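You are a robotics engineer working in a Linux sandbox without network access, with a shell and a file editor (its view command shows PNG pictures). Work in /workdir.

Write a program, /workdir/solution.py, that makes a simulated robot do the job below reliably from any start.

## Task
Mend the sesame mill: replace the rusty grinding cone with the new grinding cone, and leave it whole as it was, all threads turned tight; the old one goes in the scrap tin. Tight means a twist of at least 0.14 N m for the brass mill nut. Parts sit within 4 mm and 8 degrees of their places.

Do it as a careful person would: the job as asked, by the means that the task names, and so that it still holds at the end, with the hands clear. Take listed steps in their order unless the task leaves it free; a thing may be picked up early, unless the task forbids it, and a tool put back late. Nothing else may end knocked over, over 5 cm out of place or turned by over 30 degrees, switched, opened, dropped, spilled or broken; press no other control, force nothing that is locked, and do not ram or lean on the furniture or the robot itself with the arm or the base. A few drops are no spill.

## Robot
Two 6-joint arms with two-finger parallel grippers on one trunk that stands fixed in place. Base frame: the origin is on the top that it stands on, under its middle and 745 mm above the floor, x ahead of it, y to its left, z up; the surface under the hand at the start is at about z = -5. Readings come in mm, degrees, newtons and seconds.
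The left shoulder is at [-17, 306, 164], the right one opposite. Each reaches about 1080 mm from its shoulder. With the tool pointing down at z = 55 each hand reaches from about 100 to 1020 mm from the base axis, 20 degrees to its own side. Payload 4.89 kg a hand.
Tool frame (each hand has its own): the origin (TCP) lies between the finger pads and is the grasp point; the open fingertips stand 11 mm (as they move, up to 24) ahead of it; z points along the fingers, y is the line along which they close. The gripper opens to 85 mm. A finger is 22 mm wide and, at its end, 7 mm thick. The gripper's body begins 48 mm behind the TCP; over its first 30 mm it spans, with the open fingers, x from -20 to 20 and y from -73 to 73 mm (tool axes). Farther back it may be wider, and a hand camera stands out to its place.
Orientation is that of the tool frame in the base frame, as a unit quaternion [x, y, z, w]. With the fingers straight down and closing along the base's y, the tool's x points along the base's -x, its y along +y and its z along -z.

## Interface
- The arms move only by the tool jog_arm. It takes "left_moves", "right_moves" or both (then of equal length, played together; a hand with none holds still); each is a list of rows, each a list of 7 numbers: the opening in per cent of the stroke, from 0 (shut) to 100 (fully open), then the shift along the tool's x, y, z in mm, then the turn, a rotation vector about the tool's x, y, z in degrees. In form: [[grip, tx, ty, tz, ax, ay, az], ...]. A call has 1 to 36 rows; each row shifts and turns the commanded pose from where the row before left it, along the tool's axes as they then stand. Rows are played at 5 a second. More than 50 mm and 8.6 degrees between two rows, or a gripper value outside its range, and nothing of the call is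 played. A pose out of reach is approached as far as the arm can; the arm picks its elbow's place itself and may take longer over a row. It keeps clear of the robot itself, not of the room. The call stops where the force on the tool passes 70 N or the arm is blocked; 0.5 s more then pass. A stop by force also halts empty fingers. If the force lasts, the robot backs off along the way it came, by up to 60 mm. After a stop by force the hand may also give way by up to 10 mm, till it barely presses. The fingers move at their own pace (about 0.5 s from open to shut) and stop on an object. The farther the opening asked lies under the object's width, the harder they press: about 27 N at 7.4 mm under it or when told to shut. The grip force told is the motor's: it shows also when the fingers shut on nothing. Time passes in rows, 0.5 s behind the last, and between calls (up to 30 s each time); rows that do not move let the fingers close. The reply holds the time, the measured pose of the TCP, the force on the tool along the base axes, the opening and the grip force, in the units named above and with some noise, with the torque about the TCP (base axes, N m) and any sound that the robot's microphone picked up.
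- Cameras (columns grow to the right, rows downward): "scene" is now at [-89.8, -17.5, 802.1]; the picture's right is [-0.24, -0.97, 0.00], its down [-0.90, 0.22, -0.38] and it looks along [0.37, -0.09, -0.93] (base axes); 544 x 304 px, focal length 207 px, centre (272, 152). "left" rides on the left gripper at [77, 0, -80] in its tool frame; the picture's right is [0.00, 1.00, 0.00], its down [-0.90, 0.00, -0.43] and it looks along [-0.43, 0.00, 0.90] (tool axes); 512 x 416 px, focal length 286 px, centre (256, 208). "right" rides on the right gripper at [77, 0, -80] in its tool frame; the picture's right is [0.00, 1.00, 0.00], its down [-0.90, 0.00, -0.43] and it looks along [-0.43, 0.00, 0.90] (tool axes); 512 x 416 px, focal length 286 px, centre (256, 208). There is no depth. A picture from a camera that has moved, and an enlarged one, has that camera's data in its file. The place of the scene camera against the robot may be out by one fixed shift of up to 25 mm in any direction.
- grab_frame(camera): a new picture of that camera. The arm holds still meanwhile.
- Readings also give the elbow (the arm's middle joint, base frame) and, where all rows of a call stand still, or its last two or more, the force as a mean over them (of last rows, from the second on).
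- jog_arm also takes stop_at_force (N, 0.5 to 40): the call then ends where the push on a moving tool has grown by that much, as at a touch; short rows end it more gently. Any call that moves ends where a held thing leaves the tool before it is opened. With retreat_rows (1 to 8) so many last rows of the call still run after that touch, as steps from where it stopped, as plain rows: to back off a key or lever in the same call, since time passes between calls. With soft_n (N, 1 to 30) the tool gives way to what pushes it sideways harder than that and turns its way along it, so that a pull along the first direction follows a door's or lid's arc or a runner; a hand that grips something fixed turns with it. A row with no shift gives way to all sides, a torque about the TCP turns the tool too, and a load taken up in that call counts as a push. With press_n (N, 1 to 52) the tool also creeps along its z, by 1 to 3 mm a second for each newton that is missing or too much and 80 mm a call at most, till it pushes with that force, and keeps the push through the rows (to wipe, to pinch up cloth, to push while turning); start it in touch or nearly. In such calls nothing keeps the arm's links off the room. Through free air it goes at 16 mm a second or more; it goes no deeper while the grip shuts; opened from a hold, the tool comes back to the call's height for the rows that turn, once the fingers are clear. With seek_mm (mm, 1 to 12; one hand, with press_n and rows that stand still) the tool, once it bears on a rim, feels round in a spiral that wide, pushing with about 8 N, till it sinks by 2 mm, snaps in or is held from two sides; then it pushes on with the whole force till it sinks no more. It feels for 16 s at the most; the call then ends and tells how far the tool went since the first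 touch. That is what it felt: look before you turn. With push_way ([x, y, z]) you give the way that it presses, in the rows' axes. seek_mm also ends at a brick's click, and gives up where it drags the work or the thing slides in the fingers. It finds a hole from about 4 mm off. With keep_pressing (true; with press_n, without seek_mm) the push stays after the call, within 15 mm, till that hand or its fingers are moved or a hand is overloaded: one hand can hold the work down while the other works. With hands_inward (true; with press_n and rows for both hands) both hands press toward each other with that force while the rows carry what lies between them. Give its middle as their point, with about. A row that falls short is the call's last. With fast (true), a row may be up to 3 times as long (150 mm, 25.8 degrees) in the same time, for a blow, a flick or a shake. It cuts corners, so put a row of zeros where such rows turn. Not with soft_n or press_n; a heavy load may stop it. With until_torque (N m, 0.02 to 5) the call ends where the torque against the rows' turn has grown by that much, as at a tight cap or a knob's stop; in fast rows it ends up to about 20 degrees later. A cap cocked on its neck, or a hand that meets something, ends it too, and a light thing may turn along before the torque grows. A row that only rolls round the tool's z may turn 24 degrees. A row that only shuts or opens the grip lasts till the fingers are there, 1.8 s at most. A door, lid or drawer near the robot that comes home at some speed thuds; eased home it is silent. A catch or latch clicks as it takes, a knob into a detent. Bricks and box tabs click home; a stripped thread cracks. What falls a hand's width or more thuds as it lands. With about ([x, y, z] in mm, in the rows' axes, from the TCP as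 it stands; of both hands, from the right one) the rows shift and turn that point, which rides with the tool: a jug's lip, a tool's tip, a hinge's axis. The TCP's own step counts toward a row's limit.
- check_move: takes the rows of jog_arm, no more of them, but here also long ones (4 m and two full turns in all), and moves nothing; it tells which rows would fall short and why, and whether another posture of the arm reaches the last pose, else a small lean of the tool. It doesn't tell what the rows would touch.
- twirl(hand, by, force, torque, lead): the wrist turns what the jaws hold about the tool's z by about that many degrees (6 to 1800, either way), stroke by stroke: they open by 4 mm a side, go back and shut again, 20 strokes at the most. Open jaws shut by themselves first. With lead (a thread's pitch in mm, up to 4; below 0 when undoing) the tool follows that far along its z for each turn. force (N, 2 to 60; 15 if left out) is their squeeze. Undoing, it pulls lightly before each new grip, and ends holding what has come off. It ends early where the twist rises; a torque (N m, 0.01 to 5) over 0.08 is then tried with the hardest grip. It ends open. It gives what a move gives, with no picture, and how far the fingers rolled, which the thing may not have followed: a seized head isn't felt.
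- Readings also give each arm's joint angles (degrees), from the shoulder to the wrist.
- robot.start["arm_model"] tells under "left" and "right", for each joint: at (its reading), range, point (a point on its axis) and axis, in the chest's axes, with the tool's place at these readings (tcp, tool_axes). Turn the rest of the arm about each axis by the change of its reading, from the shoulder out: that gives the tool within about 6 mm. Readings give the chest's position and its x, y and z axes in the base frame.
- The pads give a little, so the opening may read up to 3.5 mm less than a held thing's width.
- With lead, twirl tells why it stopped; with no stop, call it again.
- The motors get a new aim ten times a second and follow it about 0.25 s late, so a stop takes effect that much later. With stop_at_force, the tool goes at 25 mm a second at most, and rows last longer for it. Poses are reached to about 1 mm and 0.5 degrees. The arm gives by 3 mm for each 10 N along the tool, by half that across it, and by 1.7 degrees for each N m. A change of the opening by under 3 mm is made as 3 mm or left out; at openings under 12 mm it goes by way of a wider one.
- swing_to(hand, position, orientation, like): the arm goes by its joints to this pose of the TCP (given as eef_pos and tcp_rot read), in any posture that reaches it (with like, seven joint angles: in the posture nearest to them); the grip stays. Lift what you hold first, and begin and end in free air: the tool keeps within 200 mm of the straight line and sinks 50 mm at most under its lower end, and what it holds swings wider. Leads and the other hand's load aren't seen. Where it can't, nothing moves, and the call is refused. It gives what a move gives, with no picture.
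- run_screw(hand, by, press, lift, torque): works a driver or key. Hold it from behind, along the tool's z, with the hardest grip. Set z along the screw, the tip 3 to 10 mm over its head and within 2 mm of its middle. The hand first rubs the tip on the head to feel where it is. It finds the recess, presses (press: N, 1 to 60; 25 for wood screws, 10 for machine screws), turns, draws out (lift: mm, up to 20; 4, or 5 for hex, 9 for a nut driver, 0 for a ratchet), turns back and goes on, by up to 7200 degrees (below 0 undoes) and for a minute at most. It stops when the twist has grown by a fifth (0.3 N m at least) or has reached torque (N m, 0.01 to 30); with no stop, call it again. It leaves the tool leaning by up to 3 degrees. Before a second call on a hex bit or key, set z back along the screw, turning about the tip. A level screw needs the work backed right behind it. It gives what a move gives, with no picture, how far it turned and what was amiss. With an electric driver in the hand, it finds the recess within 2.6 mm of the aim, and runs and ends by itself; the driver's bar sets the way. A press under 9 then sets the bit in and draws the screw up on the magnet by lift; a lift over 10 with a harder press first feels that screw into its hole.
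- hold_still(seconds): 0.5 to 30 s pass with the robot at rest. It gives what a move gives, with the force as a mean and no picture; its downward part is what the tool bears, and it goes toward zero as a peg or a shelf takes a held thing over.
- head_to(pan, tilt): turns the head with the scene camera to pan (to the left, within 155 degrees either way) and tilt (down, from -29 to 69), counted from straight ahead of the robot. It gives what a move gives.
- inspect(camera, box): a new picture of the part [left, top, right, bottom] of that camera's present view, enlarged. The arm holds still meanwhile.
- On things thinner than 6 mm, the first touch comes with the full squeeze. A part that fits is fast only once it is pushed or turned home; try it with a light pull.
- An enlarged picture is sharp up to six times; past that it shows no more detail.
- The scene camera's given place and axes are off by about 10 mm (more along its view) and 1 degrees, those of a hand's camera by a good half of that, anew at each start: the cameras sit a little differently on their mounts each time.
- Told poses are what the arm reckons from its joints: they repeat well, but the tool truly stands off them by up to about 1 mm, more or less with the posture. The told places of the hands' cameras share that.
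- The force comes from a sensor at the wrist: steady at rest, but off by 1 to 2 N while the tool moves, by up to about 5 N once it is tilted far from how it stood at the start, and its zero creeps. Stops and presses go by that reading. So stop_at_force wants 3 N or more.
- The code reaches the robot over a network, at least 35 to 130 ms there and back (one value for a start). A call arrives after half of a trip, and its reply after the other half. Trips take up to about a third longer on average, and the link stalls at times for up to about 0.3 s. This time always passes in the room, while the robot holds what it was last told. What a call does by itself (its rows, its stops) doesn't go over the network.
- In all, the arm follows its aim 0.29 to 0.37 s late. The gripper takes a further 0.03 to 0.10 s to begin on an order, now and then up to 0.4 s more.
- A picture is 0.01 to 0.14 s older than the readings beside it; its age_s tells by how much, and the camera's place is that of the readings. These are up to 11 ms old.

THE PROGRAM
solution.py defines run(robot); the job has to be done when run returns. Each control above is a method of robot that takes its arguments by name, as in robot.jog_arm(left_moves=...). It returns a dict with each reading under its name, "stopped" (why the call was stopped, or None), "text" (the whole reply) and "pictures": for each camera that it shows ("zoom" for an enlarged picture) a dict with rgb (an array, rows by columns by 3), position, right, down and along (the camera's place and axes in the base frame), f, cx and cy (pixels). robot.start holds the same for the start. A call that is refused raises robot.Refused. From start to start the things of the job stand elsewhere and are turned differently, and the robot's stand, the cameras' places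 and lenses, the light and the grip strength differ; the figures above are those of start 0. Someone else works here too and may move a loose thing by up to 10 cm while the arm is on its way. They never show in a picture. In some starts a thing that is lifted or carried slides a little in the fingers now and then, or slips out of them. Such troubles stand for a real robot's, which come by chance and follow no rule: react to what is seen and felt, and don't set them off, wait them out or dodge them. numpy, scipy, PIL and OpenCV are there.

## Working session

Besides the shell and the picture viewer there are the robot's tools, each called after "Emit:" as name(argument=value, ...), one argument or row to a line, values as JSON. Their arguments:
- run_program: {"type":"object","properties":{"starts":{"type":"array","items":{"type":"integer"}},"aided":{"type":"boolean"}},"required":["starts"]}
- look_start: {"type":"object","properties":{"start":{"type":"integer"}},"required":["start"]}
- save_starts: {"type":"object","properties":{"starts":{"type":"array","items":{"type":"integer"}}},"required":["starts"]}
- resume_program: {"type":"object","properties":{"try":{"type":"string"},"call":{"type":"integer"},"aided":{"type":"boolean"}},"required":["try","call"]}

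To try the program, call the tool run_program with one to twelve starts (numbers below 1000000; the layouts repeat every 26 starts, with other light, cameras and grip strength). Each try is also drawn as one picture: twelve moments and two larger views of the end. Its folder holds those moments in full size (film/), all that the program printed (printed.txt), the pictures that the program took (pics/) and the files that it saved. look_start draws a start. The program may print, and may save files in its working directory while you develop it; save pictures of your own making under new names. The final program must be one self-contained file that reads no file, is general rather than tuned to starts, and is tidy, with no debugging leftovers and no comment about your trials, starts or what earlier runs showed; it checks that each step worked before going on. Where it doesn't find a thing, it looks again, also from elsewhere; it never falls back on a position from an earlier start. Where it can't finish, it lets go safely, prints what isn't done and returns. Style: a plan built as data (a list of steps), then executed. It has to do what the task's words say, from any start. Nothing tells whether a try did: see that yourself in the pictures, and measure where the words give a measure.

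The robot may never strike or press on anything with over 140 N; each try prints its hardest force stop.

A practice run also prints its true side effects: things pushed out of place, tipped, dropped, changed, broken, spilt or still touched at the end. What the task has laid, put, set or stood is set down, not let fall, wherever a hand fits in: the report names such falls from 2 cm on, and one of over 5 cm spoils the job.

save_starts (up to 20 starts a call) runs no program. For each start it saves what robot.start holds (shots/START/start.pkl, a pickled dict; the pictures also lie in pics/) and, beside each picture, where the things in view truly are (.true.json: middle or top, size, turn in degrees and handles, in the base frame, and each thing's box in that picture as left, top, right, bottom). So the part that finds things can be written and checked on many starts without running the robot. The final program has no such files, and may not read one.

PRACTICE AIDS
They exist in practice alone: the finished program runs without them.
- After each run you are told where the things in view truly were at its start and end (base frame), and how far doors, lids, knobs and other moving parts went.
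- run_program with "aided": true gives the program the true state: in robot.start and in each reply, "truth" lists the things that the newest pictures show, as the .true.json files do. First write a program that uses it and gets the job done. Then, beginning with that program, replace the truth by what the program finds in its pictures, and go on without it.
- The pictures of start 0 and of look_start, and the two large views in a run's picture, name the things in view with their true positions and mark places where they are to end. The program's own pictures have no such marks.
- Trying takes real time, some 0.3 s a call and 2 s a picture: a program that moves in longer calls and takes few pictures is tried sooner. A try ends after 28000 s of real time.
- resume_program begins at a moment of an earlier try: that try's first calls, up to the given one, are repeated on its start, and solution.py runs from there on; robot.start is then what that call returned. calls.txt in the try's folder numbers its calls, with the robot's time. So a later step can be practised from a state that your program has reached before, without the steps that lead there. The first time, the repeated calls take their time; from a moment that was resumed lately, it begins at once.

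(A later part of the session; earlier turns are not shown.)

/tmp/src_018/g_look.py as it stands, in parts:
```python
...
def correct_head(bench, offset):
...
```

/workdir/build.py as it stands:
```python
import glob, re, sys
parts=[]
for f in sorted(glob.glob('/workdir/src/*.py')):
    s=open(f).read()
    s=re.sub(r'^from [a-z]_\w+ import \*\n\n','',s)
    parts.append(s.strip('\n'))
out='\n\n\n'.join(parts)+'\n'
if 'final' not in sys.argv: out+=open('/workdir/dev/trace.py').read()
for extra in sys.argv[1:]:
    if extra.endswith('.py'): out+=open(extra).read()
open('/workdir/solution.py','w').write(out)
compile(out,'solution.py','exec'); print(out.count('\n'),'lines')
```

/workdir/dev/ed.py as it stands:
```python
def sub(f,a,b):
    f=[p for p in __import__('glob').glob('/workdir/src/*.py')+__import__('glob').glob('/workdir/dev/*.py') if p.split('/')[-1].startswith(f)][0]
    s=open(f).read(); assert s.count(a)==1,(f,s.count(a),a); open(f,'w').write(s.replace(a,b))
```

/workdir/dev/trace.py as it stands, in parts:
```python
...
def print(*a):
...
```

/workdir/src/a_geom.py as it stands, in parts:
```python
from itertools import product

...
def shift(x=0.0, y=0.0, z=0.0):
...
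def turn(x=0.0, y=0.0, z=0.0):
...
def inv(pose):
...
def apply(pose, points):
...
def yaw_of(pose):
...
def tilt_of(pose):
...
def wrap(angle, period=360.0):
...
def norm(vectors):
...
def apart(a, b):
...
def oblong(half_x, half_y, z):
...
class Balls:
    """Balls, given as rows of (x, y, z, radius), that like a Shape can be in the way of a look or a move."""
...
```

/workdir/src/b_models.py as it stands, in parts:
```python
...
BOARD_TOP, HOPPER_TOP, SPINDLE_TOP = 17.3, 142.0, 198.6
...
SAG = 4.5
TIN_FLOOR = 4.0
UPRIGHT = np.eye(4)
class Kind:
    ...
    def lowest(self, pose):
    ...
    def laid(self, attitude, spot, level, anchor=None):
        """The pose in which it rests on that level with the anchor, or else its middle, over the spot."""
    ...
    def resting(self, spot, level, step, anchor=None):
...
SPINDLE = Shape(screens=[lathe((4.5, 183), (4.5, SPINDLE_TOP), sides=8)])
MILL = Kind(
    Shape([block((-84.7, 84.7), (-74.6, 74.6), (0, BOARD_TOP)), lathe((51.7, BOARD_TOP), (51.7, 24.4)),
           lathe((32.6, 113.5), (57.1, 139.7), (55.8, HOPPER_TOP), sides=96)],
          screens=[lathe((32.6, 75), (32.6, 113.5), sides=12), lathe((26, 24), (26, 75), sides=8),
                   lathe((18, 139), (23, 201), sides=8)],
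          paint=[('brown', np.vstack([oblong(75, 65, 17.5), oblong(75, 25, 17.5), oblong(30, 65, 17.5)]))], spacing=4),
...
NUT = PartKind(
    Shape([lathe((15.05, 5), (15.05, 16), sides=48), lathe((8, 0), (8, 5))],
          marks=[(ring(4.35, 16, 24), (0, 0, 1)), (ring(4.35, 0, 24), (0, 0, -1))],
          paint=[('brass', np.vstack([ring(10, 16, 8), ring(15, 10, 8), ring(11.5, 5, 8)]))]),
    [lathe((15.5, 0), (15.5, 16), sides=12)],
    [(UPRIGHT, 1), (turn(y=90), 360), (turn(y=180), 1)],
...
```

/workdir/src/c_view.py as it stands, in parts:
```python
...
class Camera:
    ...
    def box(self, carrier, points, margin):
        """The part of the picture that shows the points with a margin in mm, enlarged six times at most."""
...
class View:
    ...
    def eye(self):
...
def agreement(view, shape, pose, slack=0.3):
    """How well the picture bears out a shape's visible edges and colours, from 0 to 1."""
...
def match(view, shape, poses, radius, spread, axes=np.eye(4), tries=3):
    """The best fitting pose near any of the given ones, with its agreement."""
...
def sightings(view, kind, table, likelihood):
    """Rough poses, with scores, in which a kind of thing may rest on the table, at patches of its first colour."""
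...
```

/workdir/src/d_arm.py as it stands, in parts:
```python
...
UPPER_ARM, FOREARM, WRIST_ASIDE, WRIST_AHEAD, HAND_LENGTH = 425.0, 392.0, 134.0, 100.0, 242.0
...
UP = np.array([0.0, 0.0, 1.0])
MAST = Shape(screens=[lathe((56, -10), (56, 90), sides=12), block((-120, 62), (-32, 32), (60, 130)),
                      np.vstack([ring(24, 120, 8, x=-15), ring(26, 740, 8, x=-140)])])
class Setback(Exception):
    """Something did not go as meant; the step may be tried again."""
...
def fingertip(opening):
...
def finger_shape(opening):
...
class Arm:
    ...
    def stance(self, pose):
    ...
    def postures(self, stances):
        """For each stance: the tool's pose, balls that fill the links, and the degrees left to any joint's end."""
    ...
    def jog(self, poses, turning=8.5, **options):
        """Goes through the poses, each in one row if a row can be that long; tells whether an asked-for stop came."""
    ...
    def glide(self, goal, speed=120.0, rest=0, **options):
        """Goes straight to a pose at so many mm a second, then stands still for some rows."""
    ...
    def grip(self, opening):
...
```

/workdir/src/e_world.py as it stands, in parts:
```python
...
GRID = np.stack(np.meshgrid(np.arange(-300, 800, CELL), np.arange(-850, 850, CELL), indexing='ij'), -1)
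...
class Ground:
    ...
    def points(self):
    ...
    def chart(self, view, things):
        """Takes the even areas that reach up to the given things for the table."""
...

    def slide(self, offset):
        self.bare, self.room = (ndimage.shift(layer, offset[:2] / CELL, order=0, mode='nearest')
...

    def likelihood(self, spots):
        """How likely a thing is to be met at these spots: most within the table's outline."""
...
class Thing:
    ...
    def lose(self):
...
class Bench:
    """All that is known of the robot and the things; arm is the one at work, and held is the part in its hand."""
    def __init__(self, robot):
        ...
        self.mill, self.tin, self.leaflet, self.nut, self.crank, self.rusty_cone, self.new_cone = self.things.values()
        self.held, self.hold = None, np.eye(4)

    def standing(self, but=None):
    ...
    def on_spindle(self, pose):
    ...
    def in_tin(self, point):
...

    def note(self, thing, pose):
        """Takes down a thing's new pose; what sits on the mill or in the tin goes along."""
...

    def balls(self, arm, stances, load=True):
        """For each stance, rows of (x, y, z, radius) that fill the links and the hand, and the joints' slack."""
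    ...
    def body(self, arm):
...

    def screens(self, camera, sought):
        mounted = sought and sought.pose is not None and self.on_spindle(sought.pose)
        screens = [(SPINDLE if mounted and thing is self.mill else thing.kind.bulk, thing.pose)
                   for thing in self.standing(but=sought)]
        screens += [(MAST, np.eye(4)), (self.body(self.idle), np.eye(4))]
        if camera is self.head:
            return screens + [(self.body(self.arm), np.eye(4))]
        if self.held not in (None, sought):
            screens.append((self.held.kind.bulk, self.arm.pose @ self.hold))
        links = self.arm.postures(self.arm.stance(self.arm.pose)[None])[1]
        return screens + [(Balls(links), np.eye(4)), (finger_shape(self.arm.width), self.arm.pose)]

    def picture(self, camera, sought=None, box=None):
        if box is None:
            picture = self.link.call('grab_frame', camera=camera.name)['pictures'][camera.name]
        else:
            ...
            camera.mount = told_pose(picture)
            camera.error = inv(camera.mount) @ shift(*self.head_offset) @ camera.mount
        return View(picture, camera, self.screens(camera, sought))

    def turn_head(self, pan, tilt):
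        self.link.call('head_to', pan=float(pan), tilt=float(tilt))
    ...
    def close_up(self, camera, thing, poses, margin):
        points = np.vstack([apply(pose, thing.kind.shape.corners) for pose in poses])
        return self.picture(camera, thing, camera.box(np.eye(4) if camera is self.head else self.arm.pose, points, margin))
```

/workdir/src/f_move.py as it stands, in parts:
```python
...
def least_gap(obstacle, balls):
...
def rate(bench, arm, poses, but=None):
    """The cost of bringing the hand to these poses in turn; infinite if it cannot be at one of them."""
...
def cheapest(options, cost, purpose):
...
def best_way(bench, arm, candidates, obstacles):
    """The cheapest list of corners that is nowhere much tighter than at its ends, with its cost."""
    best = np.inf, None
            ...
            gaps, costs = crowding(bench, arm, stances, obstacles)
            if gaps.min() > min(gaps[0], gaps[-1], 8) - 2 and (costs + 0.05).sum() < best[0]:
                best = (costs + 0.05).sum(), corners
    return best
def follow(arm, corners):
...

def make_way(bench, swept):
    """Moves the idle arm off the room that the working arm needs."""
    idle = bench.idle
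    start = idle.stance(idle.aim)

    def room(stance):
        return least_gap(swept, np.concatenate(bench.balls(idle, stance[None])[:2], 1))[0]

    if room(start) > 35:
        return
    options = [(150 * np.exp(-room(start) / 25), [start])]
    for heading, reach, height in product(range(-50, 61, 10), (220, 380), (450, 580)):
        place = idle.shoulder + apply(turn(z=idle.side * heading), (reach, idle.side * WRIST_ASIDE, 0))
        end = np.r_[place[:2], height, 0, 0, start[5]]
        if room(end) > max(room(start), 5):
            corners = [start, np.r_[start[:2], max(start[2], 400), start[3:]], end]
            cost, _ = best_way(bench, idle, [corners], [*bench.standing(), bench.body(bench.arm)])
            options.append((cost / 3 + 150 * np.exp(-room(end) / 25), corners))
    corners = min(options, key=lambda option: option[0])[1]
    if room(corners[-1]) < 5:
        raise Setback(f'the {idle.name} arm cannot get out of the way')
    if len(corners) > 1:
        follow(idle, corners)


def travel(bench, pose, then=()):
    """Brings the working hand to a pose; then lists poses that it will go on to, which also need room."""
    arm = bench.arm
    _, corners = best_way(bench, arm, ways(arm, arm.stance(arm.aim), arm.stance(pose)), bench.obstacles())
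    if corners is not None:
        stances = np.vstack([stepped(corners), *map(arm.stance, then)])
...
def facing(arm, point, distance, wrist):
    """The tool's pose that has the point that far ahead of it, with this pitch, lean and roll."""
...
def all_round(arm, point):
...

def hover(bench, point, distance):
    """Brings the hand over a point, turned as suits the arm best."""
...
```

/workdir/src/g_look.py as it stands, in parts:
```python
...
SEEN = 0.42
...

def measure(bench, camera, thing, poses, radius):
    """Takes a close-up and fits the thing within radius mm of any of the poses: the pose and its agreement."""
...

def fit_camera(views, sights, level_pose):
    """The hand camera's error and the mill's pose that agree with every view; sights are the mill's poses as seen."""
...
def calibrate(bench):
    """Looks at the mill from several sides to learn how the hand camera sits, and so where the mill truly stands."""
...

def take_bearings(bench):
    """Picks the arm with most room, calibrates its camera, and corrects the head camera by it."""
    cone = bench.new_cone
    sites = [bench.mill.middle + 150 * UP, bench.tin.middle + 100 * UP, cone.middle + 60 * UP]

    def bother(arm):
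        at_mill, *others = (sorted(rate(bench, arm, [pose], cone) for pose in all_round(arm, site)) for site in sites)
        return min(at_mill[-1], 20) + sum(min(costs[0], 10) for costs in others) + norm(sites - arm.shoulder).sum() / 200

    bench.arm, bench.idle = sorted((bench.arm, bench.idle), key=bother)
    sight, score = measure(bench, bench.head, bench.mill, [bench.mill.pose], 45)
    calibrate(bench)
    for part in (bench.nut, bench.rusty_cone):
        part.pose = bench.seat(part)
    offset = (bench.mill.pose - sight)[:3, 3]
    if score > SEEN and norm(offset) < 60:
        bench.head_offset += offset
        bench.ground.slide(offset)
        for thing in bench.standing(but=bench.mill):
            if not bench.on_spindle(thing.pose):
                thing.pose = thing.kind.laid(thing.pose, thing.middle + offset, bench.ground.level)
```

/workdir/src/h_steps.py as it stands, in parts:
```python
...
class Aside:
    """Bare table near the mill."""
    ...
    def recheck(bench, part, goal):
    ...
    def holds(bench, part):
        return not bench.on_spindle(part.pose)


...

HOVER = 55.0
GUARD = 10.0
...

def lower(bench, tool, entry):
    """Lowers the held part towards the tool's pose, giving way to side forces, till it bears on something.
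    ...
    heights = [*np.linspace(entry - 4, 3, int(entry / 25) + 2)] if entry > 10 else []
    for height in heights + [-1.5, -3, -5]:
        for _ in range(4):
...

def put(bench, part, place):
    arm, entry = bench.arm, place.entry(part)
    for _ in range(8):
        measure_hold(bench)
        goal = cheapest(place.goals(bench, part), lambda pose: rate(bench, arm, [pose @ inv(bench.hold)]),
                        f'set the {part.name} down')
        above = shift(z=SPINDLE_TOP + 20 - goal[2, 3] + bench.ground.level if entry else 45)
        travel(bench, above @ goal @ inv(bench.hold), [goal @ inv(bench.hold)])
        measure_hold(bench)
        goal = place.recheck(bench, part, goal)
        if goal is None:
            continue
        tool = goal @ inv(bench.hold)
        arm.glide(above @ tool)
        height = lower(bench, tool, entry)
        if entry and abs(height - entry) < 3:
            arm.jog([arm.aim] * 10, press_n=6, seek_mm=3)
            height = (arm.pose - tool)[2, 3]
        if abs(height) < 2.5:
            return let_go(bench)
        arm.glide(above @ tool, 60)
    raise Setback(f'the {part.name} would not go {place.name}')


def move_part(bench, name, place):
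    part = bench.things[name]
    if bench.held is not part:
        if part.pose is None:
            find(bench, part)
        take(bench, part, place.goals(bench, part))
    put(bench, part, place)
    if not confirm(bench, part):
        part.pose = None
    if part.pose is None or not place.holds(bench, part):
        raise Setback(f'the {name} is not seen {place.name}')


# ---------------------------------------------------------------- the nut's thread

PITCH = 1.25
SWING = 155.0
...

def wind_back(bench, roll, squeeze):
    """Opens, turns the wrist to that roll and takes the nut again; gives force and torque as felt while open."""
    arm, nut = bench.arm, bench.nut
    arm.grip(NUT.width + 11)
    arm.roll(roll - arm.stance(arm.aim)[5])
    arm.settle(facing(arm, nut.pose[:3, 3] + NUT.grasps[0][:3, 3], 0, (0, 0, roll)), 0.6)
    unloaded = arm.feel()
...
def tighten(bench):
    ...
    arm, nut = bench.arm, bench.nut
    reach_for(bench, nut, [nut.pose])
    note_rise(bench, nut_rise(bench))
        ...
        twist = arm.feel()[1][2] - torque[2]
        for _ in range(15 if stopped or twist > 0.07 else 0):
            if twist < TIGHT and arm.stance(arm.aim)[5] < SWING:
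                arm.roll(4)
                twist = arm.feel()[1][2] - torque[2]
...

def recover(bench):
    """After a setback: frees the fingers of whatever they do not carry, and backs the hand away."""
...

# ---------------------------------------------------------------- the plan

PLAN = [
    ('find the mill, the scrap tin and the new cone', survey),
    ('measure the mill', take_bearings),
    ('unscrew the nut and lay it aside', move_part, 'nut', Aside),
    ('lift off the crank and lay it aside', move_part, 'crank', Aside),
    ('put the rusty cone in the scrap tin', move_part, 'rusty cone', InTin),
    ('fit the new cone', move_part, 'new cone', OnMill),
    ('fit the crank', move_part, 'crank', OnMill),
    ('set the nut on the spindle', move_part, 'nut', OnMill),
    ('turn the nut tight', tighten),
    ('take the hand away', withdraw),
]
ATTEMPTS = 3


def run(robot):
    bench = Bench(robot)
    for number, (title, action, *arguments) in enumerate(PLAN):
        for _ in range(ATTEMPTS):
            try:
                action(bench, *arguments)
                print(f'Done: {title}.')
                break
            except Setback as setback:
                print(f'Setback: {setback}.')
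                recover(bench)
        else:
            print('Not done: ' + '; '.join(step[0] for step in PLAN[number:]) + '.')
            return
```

View /tmp/m.png

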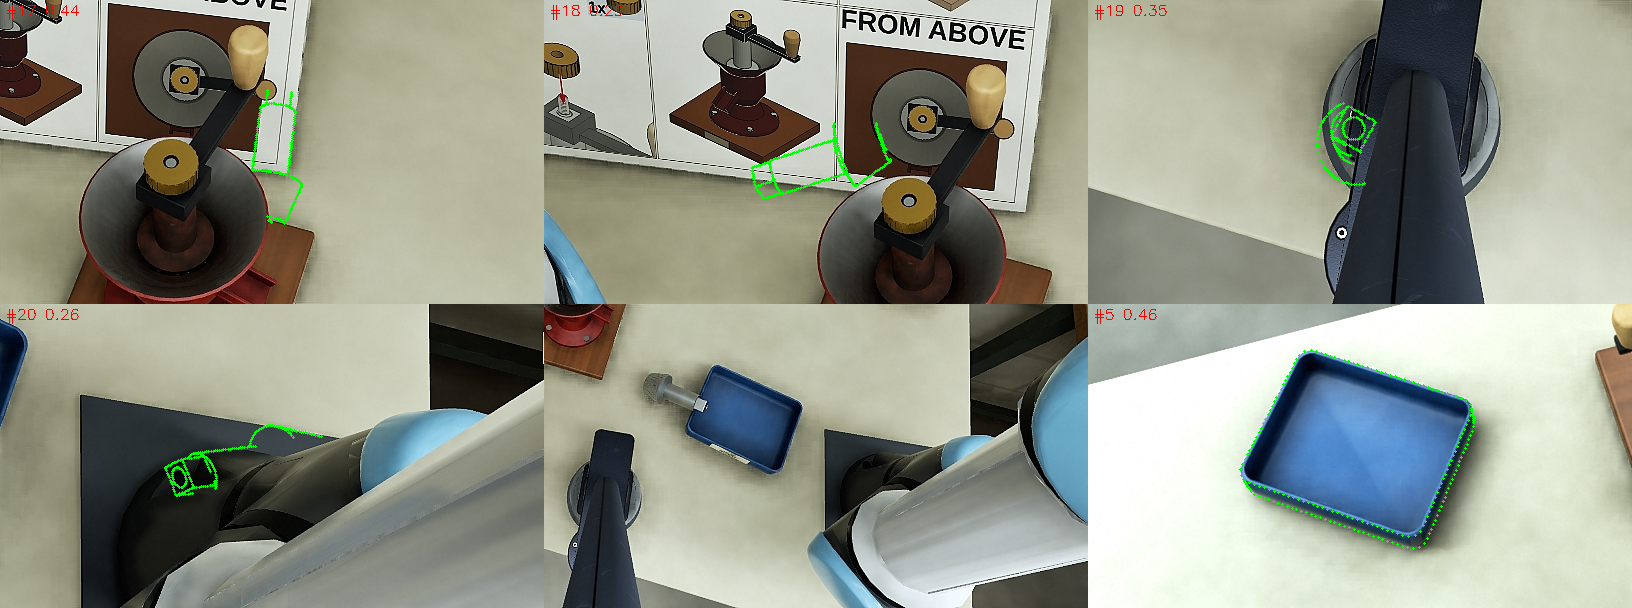

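```bash
cd /workdir && cat > /tmp/e.py <<'E'
import sys; sys.path.insert(0,'/workdir/dev')
from ed import sub
def cut(f,a,b,new):
    import glob
    f=glob.glob(f'/workdir/src/{f}*.py')[0]; s=open(f).read(); i=s.index(a); j=s.index(b,i) if b else len(s); open(f,'w').write(s[:i]+new+s[j:])
open('/workdir/dev/ed.py','a').write('''
def cut(f,a,b,new):
    import glob
    f=glob.glob(f'/workdir/src/{f}*.py')[0]; s=open(f).read(); assert s.count(a)==1,a; i=s.index(a); j=s.index(b,i+1) if b else len(s); open(f,'w').write(s[:i]+new+s[j:])
''')
cut('e_','    def screens(','    def picture(','''    def screens(self, camera, sought):
        mounted = sought in self.parts and sought.pose is not None and self.on_spindle(sought.pose)
        screens = [(SPINDLE if mounted and thing is self.mill else thing.kind.bulk, thing.pose)
                   for thing in self.standing(but=sought)]
        for arm in (self.arm, self.idle):
            if camera is arm.camera:
                links = arm.postures(arm.stance(arm.pose)[None])[1]
                screens += [(Balls(links), np.eye(4)), (finger_shape(arm.width), arm.pose)]
            else:
                screens.append((self.body(arm), np.eye(4)))
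        if self.held not in (None, sought):
            screens.append((self.held.kind.bulk, self.arm.pose @ self.hold))
        return screens + [(MAST, np.eye(4))]

''')
sub('e_','''        return self.picture(camera, thing, camera.box(np.eye(4) if camera is self.head else self.arm.pose, points, margin))''',
'''        carrier = next((arm.pose for arm in (self.arm, self.idle) if arm.camera is camera), np.eye(4))
        return self.picture(camera, thing, camera.box(carrier, points, margin))''')
sub('e_','''        self.held, self.hold = None, np.eye(4)
''','''        self.parts = self.nut, self.crank, self.rusty_cone, self.new_cone
        self.held, self.hold = None, np.eye(4)
''')
cut('e_','    def note(','    def balls(','''    def floor(self, point):
        """The level on which a part would rest there."""
        on_board = (abs(apply(inv(self.mill.pose), point)[:2]) < MILL.shape.size[:2] / 2).all()
        return self.ground.level + (TIN_FLOOR if self.in_tin(point) else BOARD_TOP * on_board)

    def note(self, thing, pose):
        """Takes down a thing's new pose, and tells whether there is one; what sits on or in the thing goes along."""
        if pose is None:
            return False
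        if thing in (self.mill, self.tin) and thing.pose is not None:
            if abs(wrap(yaw_of(pose) - yaw_of(thing.pose))) > 90:
                pose = pose @ turn(z=180)
            for part in self.standing(but=thing):
                if self.on_spindle(part.pose) if thing is self.mill else self.in_tin(part.middle):
                    part.pose = pose @ inv(thing.pose) @ part.pose
        thing.pose = pose
        return True

''')

cut('f_','def make_way','def travel','''def make_way(bench, swept):
    """Moves the idle arm off the room that the working arm needs, and as far as may be from over the mill."""
    idle = bench.idle
    start = idle.stance(idle.aim)
    over_mill = Balls(*(np.r_[bench.mill.pose[:2, 3], height, 120] for height in (290, 400, 510)))

    def room(stance, needed=swept):
        return least_gap(needed, np.concatenate(bench.balls(idle, stance[None])[:2], 1))[0]

    def hindrance(stance):
        return 300 * np.exp(-room(stance) / 30) + 100 * np.exp(-max(room(stance, over_mill), 0) / 40)

    if room(start) > 60:
        return
    options = [(hindrance(start) - 10, [start])]
    for heading, (reach, height) in product(range(-70, 71, 10), ((220, 450), (220, 580), (380, 580), (170, 710))):
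        place = idle.shoulder + apply(turn(z=idle.side * heading), (reach, idle.side * WRIST_ASIDE, 0))
        end = np.r_[place[:2], height, 0, 0, start[5]]
        if room(end) > room(start):
            corners = [start, np.r_[start[:2], max(start[2], 400), start[3:]], end]
            cost, _ = best_way(bench, idle, [corners], [*bench.standing(), bench.body(bench.arm)])
            options.append((cost / 3 + hindrance(end), corners))
    corners = min(options, key=lambda option: option[0])[1]
    if room(corners[-1]) < 5:
        raise Setback(f'the {idle.name} arm cannot get out of the way')
    if len(corners) > 1:
        follow(idle, corners)


''')
cut('f_','def hover',None,'''def hover(bench, point):
    """Brings the hand high over a point, turned as suits the arm best; tells whether there was room for that."""
    poses = all_round(bench.arm, np.r_[point[:2], 300.0 + 80 * bool(bench.held)])
    costs = [rate(bench, bench.arm, [pose]) for pose in poses]
    if min(costs) < 5:
        travel(bench, poses[int(np.argmin(costs))])
    return min(costs) < 5
''')
sub('f_','''            if gaps.min() > min(gaps[0], gaps[-1], 8) - 2 and (costs + 0.05).sum() < best[0]:
                best = (costs + 0.05).sum(), corners''','''            cost = (costs + 0.05 + bool(bench.held) * stances[:, 2] / 3000).sum()
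            if gaps.min() > min(gaps[0], gaps[-1], 8) - 2 and cost < best[0]:
                best = cost, corners''')
sub('f_','''at its ends, with its cost."""''','''at its ends, with its cost; loads are kept low."""''')

cut('g_','def measure','def fit_camera','''def leeway(bench, camera, thing, pose):
    """How far a thing may be off a supposed pose: along x, y and z, and turned about them."""
    if thing not in bench.parts and not camera.calibrated:
        return 10, 10, 20, 0.003, 0.003, 10
    if tilt_of(pose) > 10:
        return 10, 10, 0.5, 3, 3, 10
    if bench.on_spindle(pose):
        return 5, 5, 3, *[1 if thing is bench.crank else 0.02] * 2, 10
    return 10, 10, 0.003, 0.003, 0.003, 10


def measure(bench, camera, thing, poses, radius):
    """Takes a close-up and fits the thing within radius mm of any of the poses: the pose or None, and its agreement."""
    view = bench.close_up(camera, thing, poses, radius + 3)
    fits = []
    for tilt in {round(tilt_of(pose) / 20) for pose in poses}:
        alike = [pose for pose in poses if round(tilt_of(pose) / 20) == tilt]
        spread = leeway(bench, camera, thing, alike[0])
        if spread[2] > 10:
            alike = [shift(*share * (view.eye - pose[:3, 3])) @ pose for pose in alike for share in (0, -0.03, 0.03)]
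        fits.append(match(view, thing.kind.shape, alike, radius, spread))
    pose, score = max(fits, key=lambda fit: fit[1])
    return pose if score > SEEN else None, score


def resting_poses(bench, thing, spot):
    return thing.kind.resting(spot, bench.floor(spot) if thing in bench.parts else bench.ground.level, 7.5)


def spot(bench, camera, thing):
    """Looks all over a camera's view for a thing: its pose, or None."""
    shape, boxes = thing.kind.shape, [None]
    if camera is bench.head and thing in bench.parts:
        boxes = [np.r_[left, top, left + 0.4, top + 0.4] * np.tile(camera.size, 2)
                 for left, top in product((0.14, 0.46), (0.13, 0.45))]
    found = [sighting for box in boxes for sighting in
             sightings(bench.picture(camera, thing, box), thing.kind, bench.ground.level, bench.ground.likelihood)]
    places, fits = [], [(None, 0.0)]
    for pose, score in sorted(found, key=lambda sighting: -sighting[1]):
        place = apply(pose, shape.middle)
        if score > 0.08 and len(places) < 4 and fits[-1][1] < 0.6 and all(norm(place - other) > 30 for other in places):
            places.append(place)
            fits.append(measure(bench, camera, thing, resting_poses(bench, thing, place), max(25, 8 * shape.grain)))
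    return max(fits, key=lambda fit: fit[1])[0]


def look_round(bench, thing):
    """Looks for a thing with the head as it stands, then turned to either side; tells whether it was found."""
    if bench.note(thing, spot(bench, bench.head, thing)):
        return True
    pan, tilt = bench.link.readings['head pan, tilt']
    for side in (-80, 80):
        bench.turn_head(side, tilt)
        if bench.note(thing, spot(bench, bench.head, thing)):
            break
    bench.turn_head(pan, tilt)
    return thing.pose is not None


def discover(bench, thing):
    """Finds a thing while the arms stay where they are; gives the camera that sees it."""
    if look_round(bench, thing):
        return bench.head
    for arm, roll in product((bench.arm, bench.idle), (0, -120, 120)):
        if arm.aim[2, 3] > 300:
            arm.roll(roll - arm.stance(arm.aim)[5])
            if bench.note(thing, spot(bench, arm.camera, thing)):
                return arm.camera
    raise Setback(f'the {thing.name} is nowhere to be seen')


def places_to_look(bench, thing):
    """Where a thing was last, where the head camera takes it to be, and then all over the table."""
    last = next(pose for pose in (thing.pose, thing.last_pose, bench.tin.pose) if pose is not None)[:3, 3]
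    yield last
    grid = bench.ground.points[20::40, 10::40].reshape(-1, 3)
    for count, point in enumerate(sorted(grid[bench.ground.likelihood(grid) == 1], key=lambda point: norm(point - last))):
        pose = None if count % 3 else spot(bench, bench.head, thing)
        if pose is not None:
            yield pose[:3, 3]
        yield point


def fell_on_spindle(bench, part):
    """Looks whether a part that was lost over the mill has slid down the spindle."""
    if part.last_pose is None or norm((part.last_pose - bench.mill.pose)[:2, 3]) > 40:
        return False
    seat, kind = bench.seat(part), part.kind
    part.pose = seat
    poses = [seat @ shift(z=rise) @ turn(z=yaw) for rise in (0, min(kind.entry, 15)) for yaw in range(0, kind.rests[0][1], 6)]
    part.pose, _ = measure(bench, bench.arm.camera, part, poses, 4)
    return part.pose is not None


def find(bench, thing):
    """Searches for a thing with the hand camera."""
    for point in places_to_look(bench, thing):
        if hover(bench, point) and (fell_on_spindle(bench, thing) or bench.note(thing, spot(bench, bench.arm.camera, thing))):
            return
    raise Setback(f'the {thing.name} is nowhere to be seen')


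def confirm(bench, thing, radius=12):
    """Measures a thing anew with the hand camera; tells whether it is in view."""
    camera, pose = bench.arm.camera, thing.pose
    if thing not in bench.parts:
        poses = [pose @ turn(z=yaw) for yaw in (0, -5, 5)]
    elif bench.on_spindle(pose):
        if not confirm(bench, bench.mill):
            find(bench, bench.mill)
        upright = shift(*thing.pose[:3, 3]) @ turn(z=yaw_of(thing.pose))
        poses, radius = [upright @ turn(z=yaw) @ turn(y=SAG * (thing is bench.crank)) for yaw in thing.kind.yaws], 4
    else:
        poses = [pose, *resting_poses(bench, thing, thing.middle)]
    if bench.note(thing, measure(bench, camera, thing, poses, radius)[0]) or bench.note(thing, spot(bench, camera, thing)):
        return True
    if thing in bench.parts:
        thing.lose()
    return False


def orient_mill(bench, camera):
    """The board looks the same from either end: takes the end that the crank points to for its front."""
    mill, crank = bench.mill, bench.crank
    crank.pose = bench.seat(crank)
    pose, _ = measure(bench, camera, crank, [crank.pose @ turn(z=yaw) @ turn(y=SAG) for yaw in range(0, 360, 6)], 6)
    if pose is not None:
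        if abs(yaw_of(inv(mill.pose) @ pose)) > 90:
            mill.pose = mill.pose @ turn(z=180)
        crank.pose = bench.seat(crank) @ turn(z=yaw_of(inv(mill.pose) @ pose))
    elif camera.calibrated:
        raise Setback('the crank is not seen on the mill')


def survey(bench):
    """Finds the things roughly, and the bare table between them."""
    camera = discover(bench, bench.mill)
    orient_mill(bench, camera)
    drop = (bench.ground.level - bench.mill.pose[2, 3]) * UP
    bench.note(bench.mill, shift(*drop) @ bench.mill.pose)
    if camera is bench.head:
        bench.correct_head(drop)
    discover(bench, bench.tin)
    bench.ground.chart(bench.picture(bench.head), [bench.mill, bench.tin])
    look_round(bench, bench.leaflet)
    bench.note(bench.new_cone, spot(bench, bench.head, bench.new_cone))


''')
sub('e_','''            camera.error = inv(camera.mount) @ shift(*self.head_offset) @ camera.mount
''','''            self.correct_head(0)
''')
sub('e_','''    def turn_head(''','''    def correct_head(self, offset):
        self.head_offset += offset
        self.head.error = inv(self.head.mount) @ shift(*self.head_offset) @ self.head.mount

    def turn_head(''')
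sub('g_','''        bench.head_offset += offset
''','''        bench.correct_head(offset)
''')
cut('g_','def take_bearings',None,'''def take_bearings(bench):
    """Picks the arm with most room, calibrates its camera, and corrects the head camera by it."""
    mill, cone = bench.mill, bench.new_cone
    sites = [thing.middle + rise * UP for thing, rise in ((mill, 150), (bench.tin, 100), (cone, 60)) if thing.pose is not None]

    def bother(arm):
        at_mill, *others = (sorted(rate(bench, arm, [pose], cone) for pose in all_round(arm, site)) for site in sites)
        return min(at_mill[-1], 20) + sum(min(costs[0], 3) for costs in others) + norm(sites - arm.shoulder).sum() / 200

    bench.arm, bench.idle = sorted((bench.arm, bench.idle), key=bother)
    sight, _ = measure(bench, bench.head, mill, [mill.pose], 45)
    calibrate(bench)
    if sight is not None and apart(mill.pose, sight) < 60:
        offset = (mill.pose - sight)[:3, 3]
        bench.correct_head(offset)
        bench.ground.slide(offset)
        for thing in set(bench.standing()) - {mill, bench.crank}:
            thing.pose = thing.kind.laid(thing.pose, thing.middle + offset, bench.ground.level)
    orient_mill(bench, bench.arm.camera)
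    for part in (bench.nut, bench.rusty_cone):
        part.pose = bench.seat(part)
''')

# ---- steps
cut('h_','HOVER = 55.0','def lower','''HOVER = 80.0
GUARD = 10.0
PAD = 12.0


def keep_hold(bench):
    part = bench.held
    part.pose = bench.arm.pose @ bench.hold
    if bench.arm.width < 10:
        bench.held = None
        part.lose()
        raise Setback(f'the {part.name} has slipped out of the fingers')


def measure_hold(bench):
    """Looks how the part lies in the fingers, where it may have slid or swung."""
    keep_hold(bench)
    part, tool = bench.held, bench.arm.pose
    pivot = tool @ shift(z=16)
    poses = [pivot @ turn(y=swing) @ inv(pivot) @ part.pose for swing in (0, -4, 4, -8, 8, -14, 14, -20, 20)]
    view = bench.close_up(bench.arm.camera, part, poses[:3], 10)
    pose, score = match(view, part.kind.shape, poses, 8, (5, 1, 5, 0.5, 5, 1), tool)
    if score > SEEN:
        bench.hold, part.pose = inv(bench.arm.pose) @ pose, pose


def slant(grasp):
    """The angle between the tool and the axis of the part that it holds."""
    return 180 - tilt_of(grasp)


def righted(kind, grasp):
    """How a part in this grasp is set down: upright, or on its side if that would bring the hand under it."""
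    if slant(grasp) < 100:
        return UPRIGHT
    attitude = min((turn(*angle * grasp[:3, 1]) for angle in (90, -90)), key=lambda turned: slant(turned @ grasp))
    return shift(z=-kind.lowest(attitude)) @ attitude


def grasps(part):
    """Tool poses in a part's frame that take it as deep as what it lies on, and is to stand on, allows."""
    kind = part.kind
    tips = oblong(11, 0, fingertip(kind.width))
    for yaw, swing in product(range(0, 360, 360 // kind.sides), range(-165, 166, 15)):
        grasp = shift(z=kind.waist) @ turn(z=yaw) @ turn(y=180 + swing) @ shift(z=-PAD)
        poses = part.pose, righted(kind, grasp)
        if all(abs((pose @ grasp)[2, 1]) < 0.2 and slant(pose @ grasp) < 78 for pose in poses):
            excess = [(apply(pose @ grasp, tips)[:, 2].min() - kind.lowest(pose) - 2.5) / (pose @ grasp)[2, 2] for pose in poses]
            yield grasp @ shift(z=-max(0, *excess))


def first_stop(grasp, place):
    """A part that is held aslant is stood on the table, to be taken anew."""
    return place if slant(grasp) < 12 else Aside


def choose_grasp(bench, part, place):
    arm = bench.arm
    arm.opening = part.kind.width + 18
    goals = {stop: stop.goals(bench, part) for stop in (place, Aside)}
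    best = np.inf, None
    for grasp in sorted(grasps(part), key=slant):
        poses = [part.pose @ grasp @ shift(z=-HOVER), part.pose @ grasp]
        down = righted(part.kind, grasp) @ grasp
        extra = 4 * (slant(grasp) > 1) + (slant(poses[0]) / 45) ** 2 + (slant(down) / 60) ** 2
        if extra + rate(bench, arm, poses, part) < best[0]:
            cost = extra + min(rate(bench, arm, [*poses, goal @ down], part) for goal in goals[first_stop(grasp, place)])
            best = min(best, (cost, grasp), key=lambda option: option[0])
    if best[1] is None:
        raise Setback(f'there is no room for the hand at the {part.name}')
    return best[1]


def reach_for(bench, part, place):
    """Finds a part, measures it from close by and brings the open fingers round it."""
    arm, measured = bench.arm, False
    for _ in range(6):
        if part.pose is None:
            find(bench, part)
        tool = part.pose @ choose_grasp(bench, part, place)
        threaded = part is bench.nut and bench.on_spindle(part.pose)
        if threaded:
            tool = nut_grip(bench, arm.stance(arm.aim)[5])
        travel(bench, tool @ shift(z=-HOVER), all_round(arm, tool[:3, 3]) if threaded else [tool])
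        if measured:
            if arm.glide(tool, stop_at_force=GUARD) and apart(arm.pose, tool) > 2:
                raise Setback(f'the fingers met something at the {part.name}')
            return
        before = part.middle
        measured = confirm(bench, part) and norm(part.middle - before) < 15
    raise Setback(f'the {part.name} could not be measured')


def take(bench, part, place):
    arm = bench.arm
    reach_for(bench, part, place)
    mounted = bench.on_spindle(part.pose)
    if mounted and part is bench.nut:
        unscrew(bench)
    bench.hold = inv(arm.pose) @ part.pose
    bench.hold[1, 3] = 0
    arm.grip(0)
    if not -4 < arm.width - part.kind.width < 2:
        raise Setback(f'the fingers did not close on the {part.name} as they should')
    bench.held = part
    clear = bench.ground.level + (SPINDLE_TOP + 20 if mounted else 45)
    arm.glide(shift(z=clear - part.kind.lowest(part.pose)) @ arm.aim, 60)
    keep_hold(bench)


''')
sub('h_','[-1.5, -3, -5]','[-1.5, -3, -5, -7]')
cut('h_','def put(','# ---------------------------------------------------------------- the nut','''def put(bench, part, place):
    arm, entry = bench.arm, place.entry(part)
    for _ in range(5):
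        measure_hold(bench)
        rest = righted(part.kind, inv(bench.hold))
        goal = cheapest(place.goals(bench, part), lambda pose: rate(bench, arm, [pose @ rest @ inv(bench.hold)]),
                        f'set the {part.name} down')
        above = shift(z=SPINDLE_TOP + 20 - goal[2, 3] + bench.ground.level if entry else 45)
        tool = goal @ rest @ inv(bench.hold)
        travel(bench, above @ tool, [tool, tool @ shift(z=-HOVER)])
        measure_hold(bench)
        goal = place.recheck(bench, part, goal)
        if goal is None:
            continue
        tool = goal @ rest @ inv(bench.hold)
        arm.glide(above @ tool)
        height = lower(bench, tool, entry)
        if entry and abs(height - entry) < 3:
            arm.jog([arm.aim] * 10, press_n=6, seek_mm=3)
            height = (arm.pose - tool)[2, 3]
        if height > 2.5:
            measure_hold(bench)
            height = (part.pose - goal @ rest)[2, 3]
        if abs(height) < (2.5 if entry else 6):
            return let_go(bench)
        bench.ground.shun(goal[:3, 3])
        arm.glide(above @ goal @ rest @ inv(bench.hold), 60)
    raise Setback(f'the {part.name} would not go {place.name}')


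def move_part(bench, name, place):
    part = bench.things[name]
    for _ in range(4):
        if bench.held is not part:
            take(bench, part, place)
        stop = first_stop(bench.hold, place)
        put(bench, part, stop)
        if not confirm(bench, part):
            find(bench, part)
        if place.holds(bench, part):
            return
    raise Setback(f'the {name} is not seen {place.name}')


def make_ready(bench, name):
    """Makes sure that a part is there, and stands it up if it lies."""
    part = bench.things[name]
    if bench.held is not part and (part.pose is None or not (hover(bench, part.middle) and confirm(bench, part, 25))):
        find(bench, part)
    if bench.held is part or not Aside.holds(bench, part):
        move_part(bench, name, Aside)


''')
sub('h_','''        return not bench.on_spindle(part.pose)
''','''        return not bench.on_spindle(part.pose) and tilt_of(part.pose) < 10
''')
sub('e_','''    def slide(self''','''    def shun(self, point):
        self.bare &= norm(GRID - point[:2]) > 30

    def slide(self''')
sub('h_','''def wind_back(''','''def nut_grip(bench, roll):
    return facing(bench.arm, bench.nut.pose[:3, 3] + 28.5 * UP, 0, (0, 0, roll))


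def wind_back(''')
sub('h_','''    arm, nut = bench.arm, bench.nut
    arm.grip(NUT.width + 11)''','''    arm = bench.arm
    arm.grip(NUT.width + 11)''')
sub('h_','''facing(arm, nut.pose[:3, 3] + NUT.grasps[0][:3, 3], 0, (0, 0, roll)), 0.6)''','''nut_grip(bench, roll), 0.6)''')
sub('h_','reach_for(bench, nut, [nut.pose])','reach_for(bench, nut, OnMill)')
cut('h_','def recover',None,'''# ---------------------------------------------------------------- the plan

def recover(bench):
    """After a setback: frees the fingers of whatever they do not carry, and backs the hand away."""
    arm = bench.arm
    if bench.held:
        with suppress(Setback):
            keep_hold(bench)
    if not bench.held and arm.opening < arm.width - 2:
        arm.grip(arm.width + 16)
    if arm.aim[2, 3] < 260:
        arm.glide(shift(z=HOVER) @ arm.aim, 60)


def withdraw(bench):
    arm = bench.arm
    travel(bench, shift(z=max(380 - arm.aim[2, 3], 0)) @ arm.aim)


def give_up(bench):
    recover(bench)
    if bench.held:
        put(bench, bench.held, Aside)


PLAN = [
    ('find the mill and the scrap tin', survey),
    ('measure the mill', take_bearings),
    ('have the new cone standing ready', make_ready, 'new cone'),
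    ('unscrew the nut and lay it aside', move_part, 'nut', Aside),
    ('lift off the crank and lay it aside', move_part, 'crank', Aside),
    ('put the rusty cone in the scrap tin', move_part, 'rusty cone', InTin),
    ('fit the new cone', move_part, 'new cone', OnMill),
    ('fit the crank', move_part, 'crank', OnMill),
    ('set the nut on the spindle', move_part, 'nut', OnMill),
    ('turn the nut tight', tighten),
    ('take the hand away', withdraw),
]
ATTEMPTS = 4


def attempt(bench, action, *arguments):
    for failures in range(ATTEMPTS):
        try:
            if failures:
                recover(bench)
            action(bench, *arguments)
            return True
        except Setback as setback:
            print(f'Setback: {setback}.')
    return False


def run(robot):
    bench = Bench(robot)
    for number, (title, *step) in enumerate(PLAN):
        if not attempt(bench, *step):
            attempt(bench, give_up)
            print('Not done: ' + '; '.join(left[0] for left in PLAN[number:]) + '.')
            return
        print(f'Done: {title}.')
''')
sub('a_','from itertools','from contextlib import suppress\nfrom itertools')
sub('h_','arm.roll(4)','arm.roll(2.5)')
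sub('h_','range(15 if stopped','range(24 if stopped')
E
python /tmp/e.py && python build.py
```

```text
1772 lines
```

Emit:
run_program(
  starts=[0,3,7,15,17,121],
  aided=true,
)

```text
start 0: the program ran to its end; ended at 14 s after 17 calls; force stops 0; side effects: none; picture: runs/021_start0/film.png
truly, at the start (base frame, mm): sesame mill middle [238.0, -258.0, 95.0], turned 89.0 degrees; new grinding cone middle [17.0, -183.0, 45.0], turned -70.0 degrees; mill crank middle [240.0, -215.0, 183.0], turned 89.0 degrees; brass mill nut middle [238.0, -258.0, 187.0], turned 89.0 degrees; rusty grinding cone middle [238.0, -258.0, 129.0], turned 89.0 degrees; scrap tin top [290.0, 25.0, -1.0], turned 53.0 degrees
truly, at the end (base frame, mm): sesame mill middle [238.0, -258.0, 95.0], turned 89.0 degrees; new grinding cone middle [17.0, -183.0, 45.0], turned -70.0 degrees; mill crank middle [240.0, -215.0, 183.0], turned 89.0 degrees; brass mill nut middle [238.0, -258.0, 187.0], turned 89.0 degrees; rusty grinding cone middle [238.0, -258.0, 129.0], turned 89.0 degrees; scrap tin top [290.0, 25.0, -1.0], turned 53.0 degrees
Setback: the hand has no room to look at the mill.
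Setback: the hand has no room to look at the mill.
Setback: the hand has no room to look at the mill.
Setback: the hand has no room to look at the mill.
Not done: measure the mill; have the new cone standing ready; unscrew the nut and lay it a
calls 17 cpu 12

start 3: the program ran to its end; ended at 994 s after 772 calls; force stops 5, the hardest at 109 N; side effects: mill cone worn is still touched; picture: runs/021_start3/film.png
truly, at the start (base frame, mm): sesame mill middle [180.0, -116.0, 96.0], turned 131.0 degrees; new grinding cone middle [158.0, 108.0, 47.0], turned -138.0 degrees; mill crank middle [152.0, -83.0, 185.0], turned 131.0 degrees; brass mill nut middle [180.0, -116.0, 189.0], turned 131.0 degrees; rusty grinding cone middle [180.0, -116.0, 130.0], turned 131.0 degrees; scrap tin top [234.0, 286.0, 1.0], turned 78.0 degrees
truly, at the end (base frame, mm): sesame mill middle [180.0, -116.0, 96.0], turned 131.0 degrees; new grinding cone middle [158.0, 108.0, 47.0], turned -138.0 degrees; mill crank middle [315.0, -247.0, 19.0], turned -90.0 degrees; brass mill nut middle [270.0, 65.0, 5.0], turned 127.0 degrees; rusty grinding cone middle [311.0, 18.0, 49.0], turned -150.0 degrees; scrap tin top [234.0, 286.0, 1.0], turned 78.0 degrees; scrap tin middle [234.0, 286.0, 12.0], turned 78.0 degrees
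Setback: the crank would not go on the table.
Setback: the rusty cone would not go on the table.
Setback: the rusty cone is not seen in the scrap tin.
Setback: the rusty cone is not seen in the scrap tin.
Setback: stopped in row 1 (right hand): the force on the tool passed its limit at 105 N (the readings are from after the stop); the commanded pose is now the measured one.
Setback: stopped in row 2 (right hand): the force on the tool passed its limit at 70 N (the readings are from after the stop); the commanded pose is now the measured one.
Setback: stopped in row 1 (right hand): the force on the tool passed its limit at 109 N (the readings are from after the stop); the commanded pose is now the measured one.
Setback: stopped in row 1 (right hand): the force on the tool passed its limit at 102 N (the readings are from after the stop); the commanded pose is now the measured one.
Setback: stopped in row 1 (right hand): the force on the tool passed its limit at 103 N (the readings are from after the stop); the commanded pose is now the measured one.
Not done: put the rusty cone in the scrap tin; fit the new cone; fit the crank; set the nu
calls 772 cpu 112

start 7: the program ran to its end; ended at 524 s after 312 calls; force stops 0; side effects: none; picture: runs/021_start7/film.png
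truly, at the start (base frame, mm): sesame mill middle [206.0, 224.0, 92.0], turned -145.0 degrees; new grinding cone middle [191.0, -120.0, 42.0], turned 10.0 degrees; mill crank middle [171.0, 198.0, 180.0], turned -145.0 degrees; brass mill nut middle [206.0, 224.0, 184.0], turned -145.0 degrees; rusty grinding cone middle [206.0, 224.0, 125.0], turned -145.0 degrees; scrap tin top [48.0, -158.0, -4.0], turned -64.0 degrees; sesame mill leaflet middle [444.0, 242.0, 125.0], turned -95.0 degrees
truly, at the end (base frame, mm): sesame mill middle [206.0, 224.0, 92.0], turned -145.0 degrees; new grinding cone middle [206.0, 224.0, 125.0], turned 42.0 degrees; mill crank middle [174.0, 194.0, 180.0], turned -138.0 degrees; brass mill nut middle [206.0, 224.0, 184.0], turned -147.0 degrees; rusty grinding cone middle [46.0, -144.0, 46.0], turned -147.0 degrees; sesame mill leaflet middle [444.0, 242.0, 125.0], turned -95.0 degrees
The nut is tight: 0.23 N m.
calls 312 cpu 37

start 15: the program ran to its end; ended at 329 s after 213 calls; force stops 8, the hardest at 115 N; side effects: mill cone worn is still touched; picture: runs/021_start15/film.png
truly, at the start (base frame, mm): sesame mill middle [220.0, 219.0, 95.0], turned -74.0 degrees; new grinding cone middle [193.0, -51.0, 46.0], turned 108.0 degrees; mill crank middle [232.0, 177.0, 184.0], turned -74.0 degrees; brass mill nut middle [220.0, 219.0, 188.0], turned -74.0 degrees; rusty grinding cone middle [220.0, 219.0, 129.0], turned -74.0 degrees; scrap tin top [94.0, -205.0, 0.0], turned -73.0 degrees
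truly, at the end (base frame, mm): sesame mill middle [220.0, 219.0, 95.0], turned -74.0 degrees; new grinding cone middle [193.0, -51.0, 46.0], turned 108.0 degrees; mill crank middle [458.0, 12.0, 18.0], turned -120.0 degrees; brass mill nut middle [345.0, 50.0, 4.0], turned -84.0 degrees; rusty grinding cone middle [335.0, -120.0, 49.0], turned -150.0 degrees; scrap tin top [94.0, -205.0, 0.0], turned -73.0 degrees; scrap tin middle [94.0, -205.0, 11.0], turned -73.0 degrees; shed crock middle [525.0, -462.0, 72.0], turned -94.0 degrees
Setback: stopped in row 1 (right hand): the force on the tool passed its limit at 104 N (the readings are from after the stop); the commanded pose is now the measured one.
Setback: stopped in row 1 (right hand): the force on the tool passed its limit at 100 N (the readings are from after the stop); the commanded pose is now the measured one.
Setback: stopped in row 2 (right hand): the force on the tool passed its limit at 70 N (the readings are from after the stop); the commanded pose is now the measured one.
Setback: stopped in row 1 (right hand): the force on the tool passed its limit at 105 N (the readings are from after the stop); the commanded pose is now the measured one.
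Setback: stopped in row 1 (right hand): the force on the tool passed its limit at 115 N (the readings are from after the stop); the commanded pose is now the measured one.
Setback: stopped in row 1 (right hand): the force on the tool passed its limit at 106 N (the readings are from after the stop); the commanded pose is now the measured one.
Setback: stopped in row 2 (right hand): the force on the tool passed its limit at 70 N (the readings are from after the stop); the commanded pose is now the measured one.
Setback: stopped in row 1 (right hand): the force on the tool passed its limit at 80 N (the readings are from after the stop); the commanded pose is now the measured one.
Not done: put the rusty cone in the scrap tin; fit the new cone; fit the crank; set the nu
calls 213 cpu 39

start 17: the program ran to its end; ended at 235 s after 153 calls; force stops 0; side effects: none; picture: runs/021_start17/film.png
truly, at the start (base frame, mm): sesame mill middle [243.0, 58.0, 92.0], turned -56.0 degrees; new grinding cone middle [99.0, -76.0, 12.0], turned 113.0 degrees; mill crank middle [262.0, 19.0, 181.0], turned -66.0 degrees; brass mill nut middle [243.0, 58.0, 185.0], turned -56.0 degrees; rusty grinding cone middle [244.0, 58.0, 126.0], turned -66.0 degrees; scrap tin top [152.0, -196.0, -3.0], turned -107.0 degrees; sesame mill leaflet middle [492.0, 246.0, 126.0], turned -81.0 degrees
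truly, at the end (base frame, mm): sesame mill middle [243.0, 58.0, 92.0], turned -56.0 degrees; new grinding cone middle [392.0, -103.0, 12.0], turned 99.0 degrees; mill crank middle [262.0, 19.0, 181.0], turned -66.0 degrees; brass mill nut middle [243.0, 58.0, 185.0], turned -56.0 degrees; rusty grinding cone middle [244.0, 58.0, 126.0], turned -66.0 degrees; scrap tin top [152.0, -196.0, -3.0], turned -107.0 degrees; sesame mill leaflet middle [492.0, 246.0, 126.0], turned -81.0 degrees; scrap tin middle [152.0, -196.0, 8.0], turned -107.0 degrees
Setback: the right hand fell short of its goal.
Setback: there is no room for the hand at the new cone.
Setback: there is no room for the hand at the new cone.
Setback: there is no room for the hand at the new cone.
Not done: have the new cone standing ready; unscrew the nut and lay it aside; lift off the
calls 153 cpu 111

start 121: the program ran to its end; ended at 106 s after 65 calls; force stops 0; side effects: mill cone is still touched; picture: runs/021_start121/film.png
truly, at the start (base frame, mm): sesame mill middle [270.0, 96.0, 98.0], turned -7.0 degrees; new grinding cone middle [165.0, -84.0, 30.0], turned -60.0 degrees; mill crank middle [312.0, 82.0, 186.0], turned -19.0 degrees; brass mill nut middle [270.0, 96.0, 190.0], turned -7.0 degrees; rusty grinding cone middle [271.0, 96.0, 131.0], turned -19.0 degrees; scrap tin top [150.0, -192.0, 2.0], turned -107.0 degrees; sesame mill leaflet middle [485.0, 252.0, 131.0], turned -88.0 degrees
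truly, at the end (base frame, mm): sesame mill middle [270.0, 96.0, 98.0], turned -7.0 degrees; new grinding cone middle [336.0, -95.0, 169.0], turned -157.0 degrees; mill crank middle [312.0, 82.0, 186.0], turned -19.0 degrees; brass mill nut middle [270.0, 96.0, 190.0], turned -7.0 degrees; rusty grinding cone middle [271.0, 96.0, 131.0], turned -19.0 degrees; scrap tin top [150.0, -192.0, 2.0], turned -107.0 degrees; scrap tin middle [150.0, -192.0, 13.0], turned -107.0 degrees; sesame mill leaflet middle [485.0, 252.0, 131.0], turned -88.0 degrees; shed crock middle [473.0, -462.0, 74.0], turned -96.0 degrees
Setback: stopped in row 23 (right hand): the arm was blocked (forearm on something outside); the commanded pose is now the measured one.
Setback: stopped in row 4 (right hand): the arm was blocked (forearm on something outside); the commanded pose is now the measured one.
Setback: stopped in row 3 (right hand): the arm was blocked (forearm on something outside); the commanded pose is now the measured one.
Setback: stopped in row 3 (right hand): the arm was blocked (forearm on something outside); the commanded pose is now the measured one.
Setback: stopped in row 3 (right hand): the arm was blocked (forearm on something outside); the commanded pose is now the measured one.
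Setback: stopped in row 3 (right hand): the arm was blocked; the commanded pose is now the measured one.
Setback: stopped in row 5 (right hand): the arm was blocked; the commanded pose is now the measured one.
Setback: stopped in row 5 (right hand): the arm was blocked (forearm on something outside); the commanded pose is now the measured one.
Not done: have the new cone standing ready; unscrew the nut and lay it aside; lift off the
calls 65 cpu 26
```

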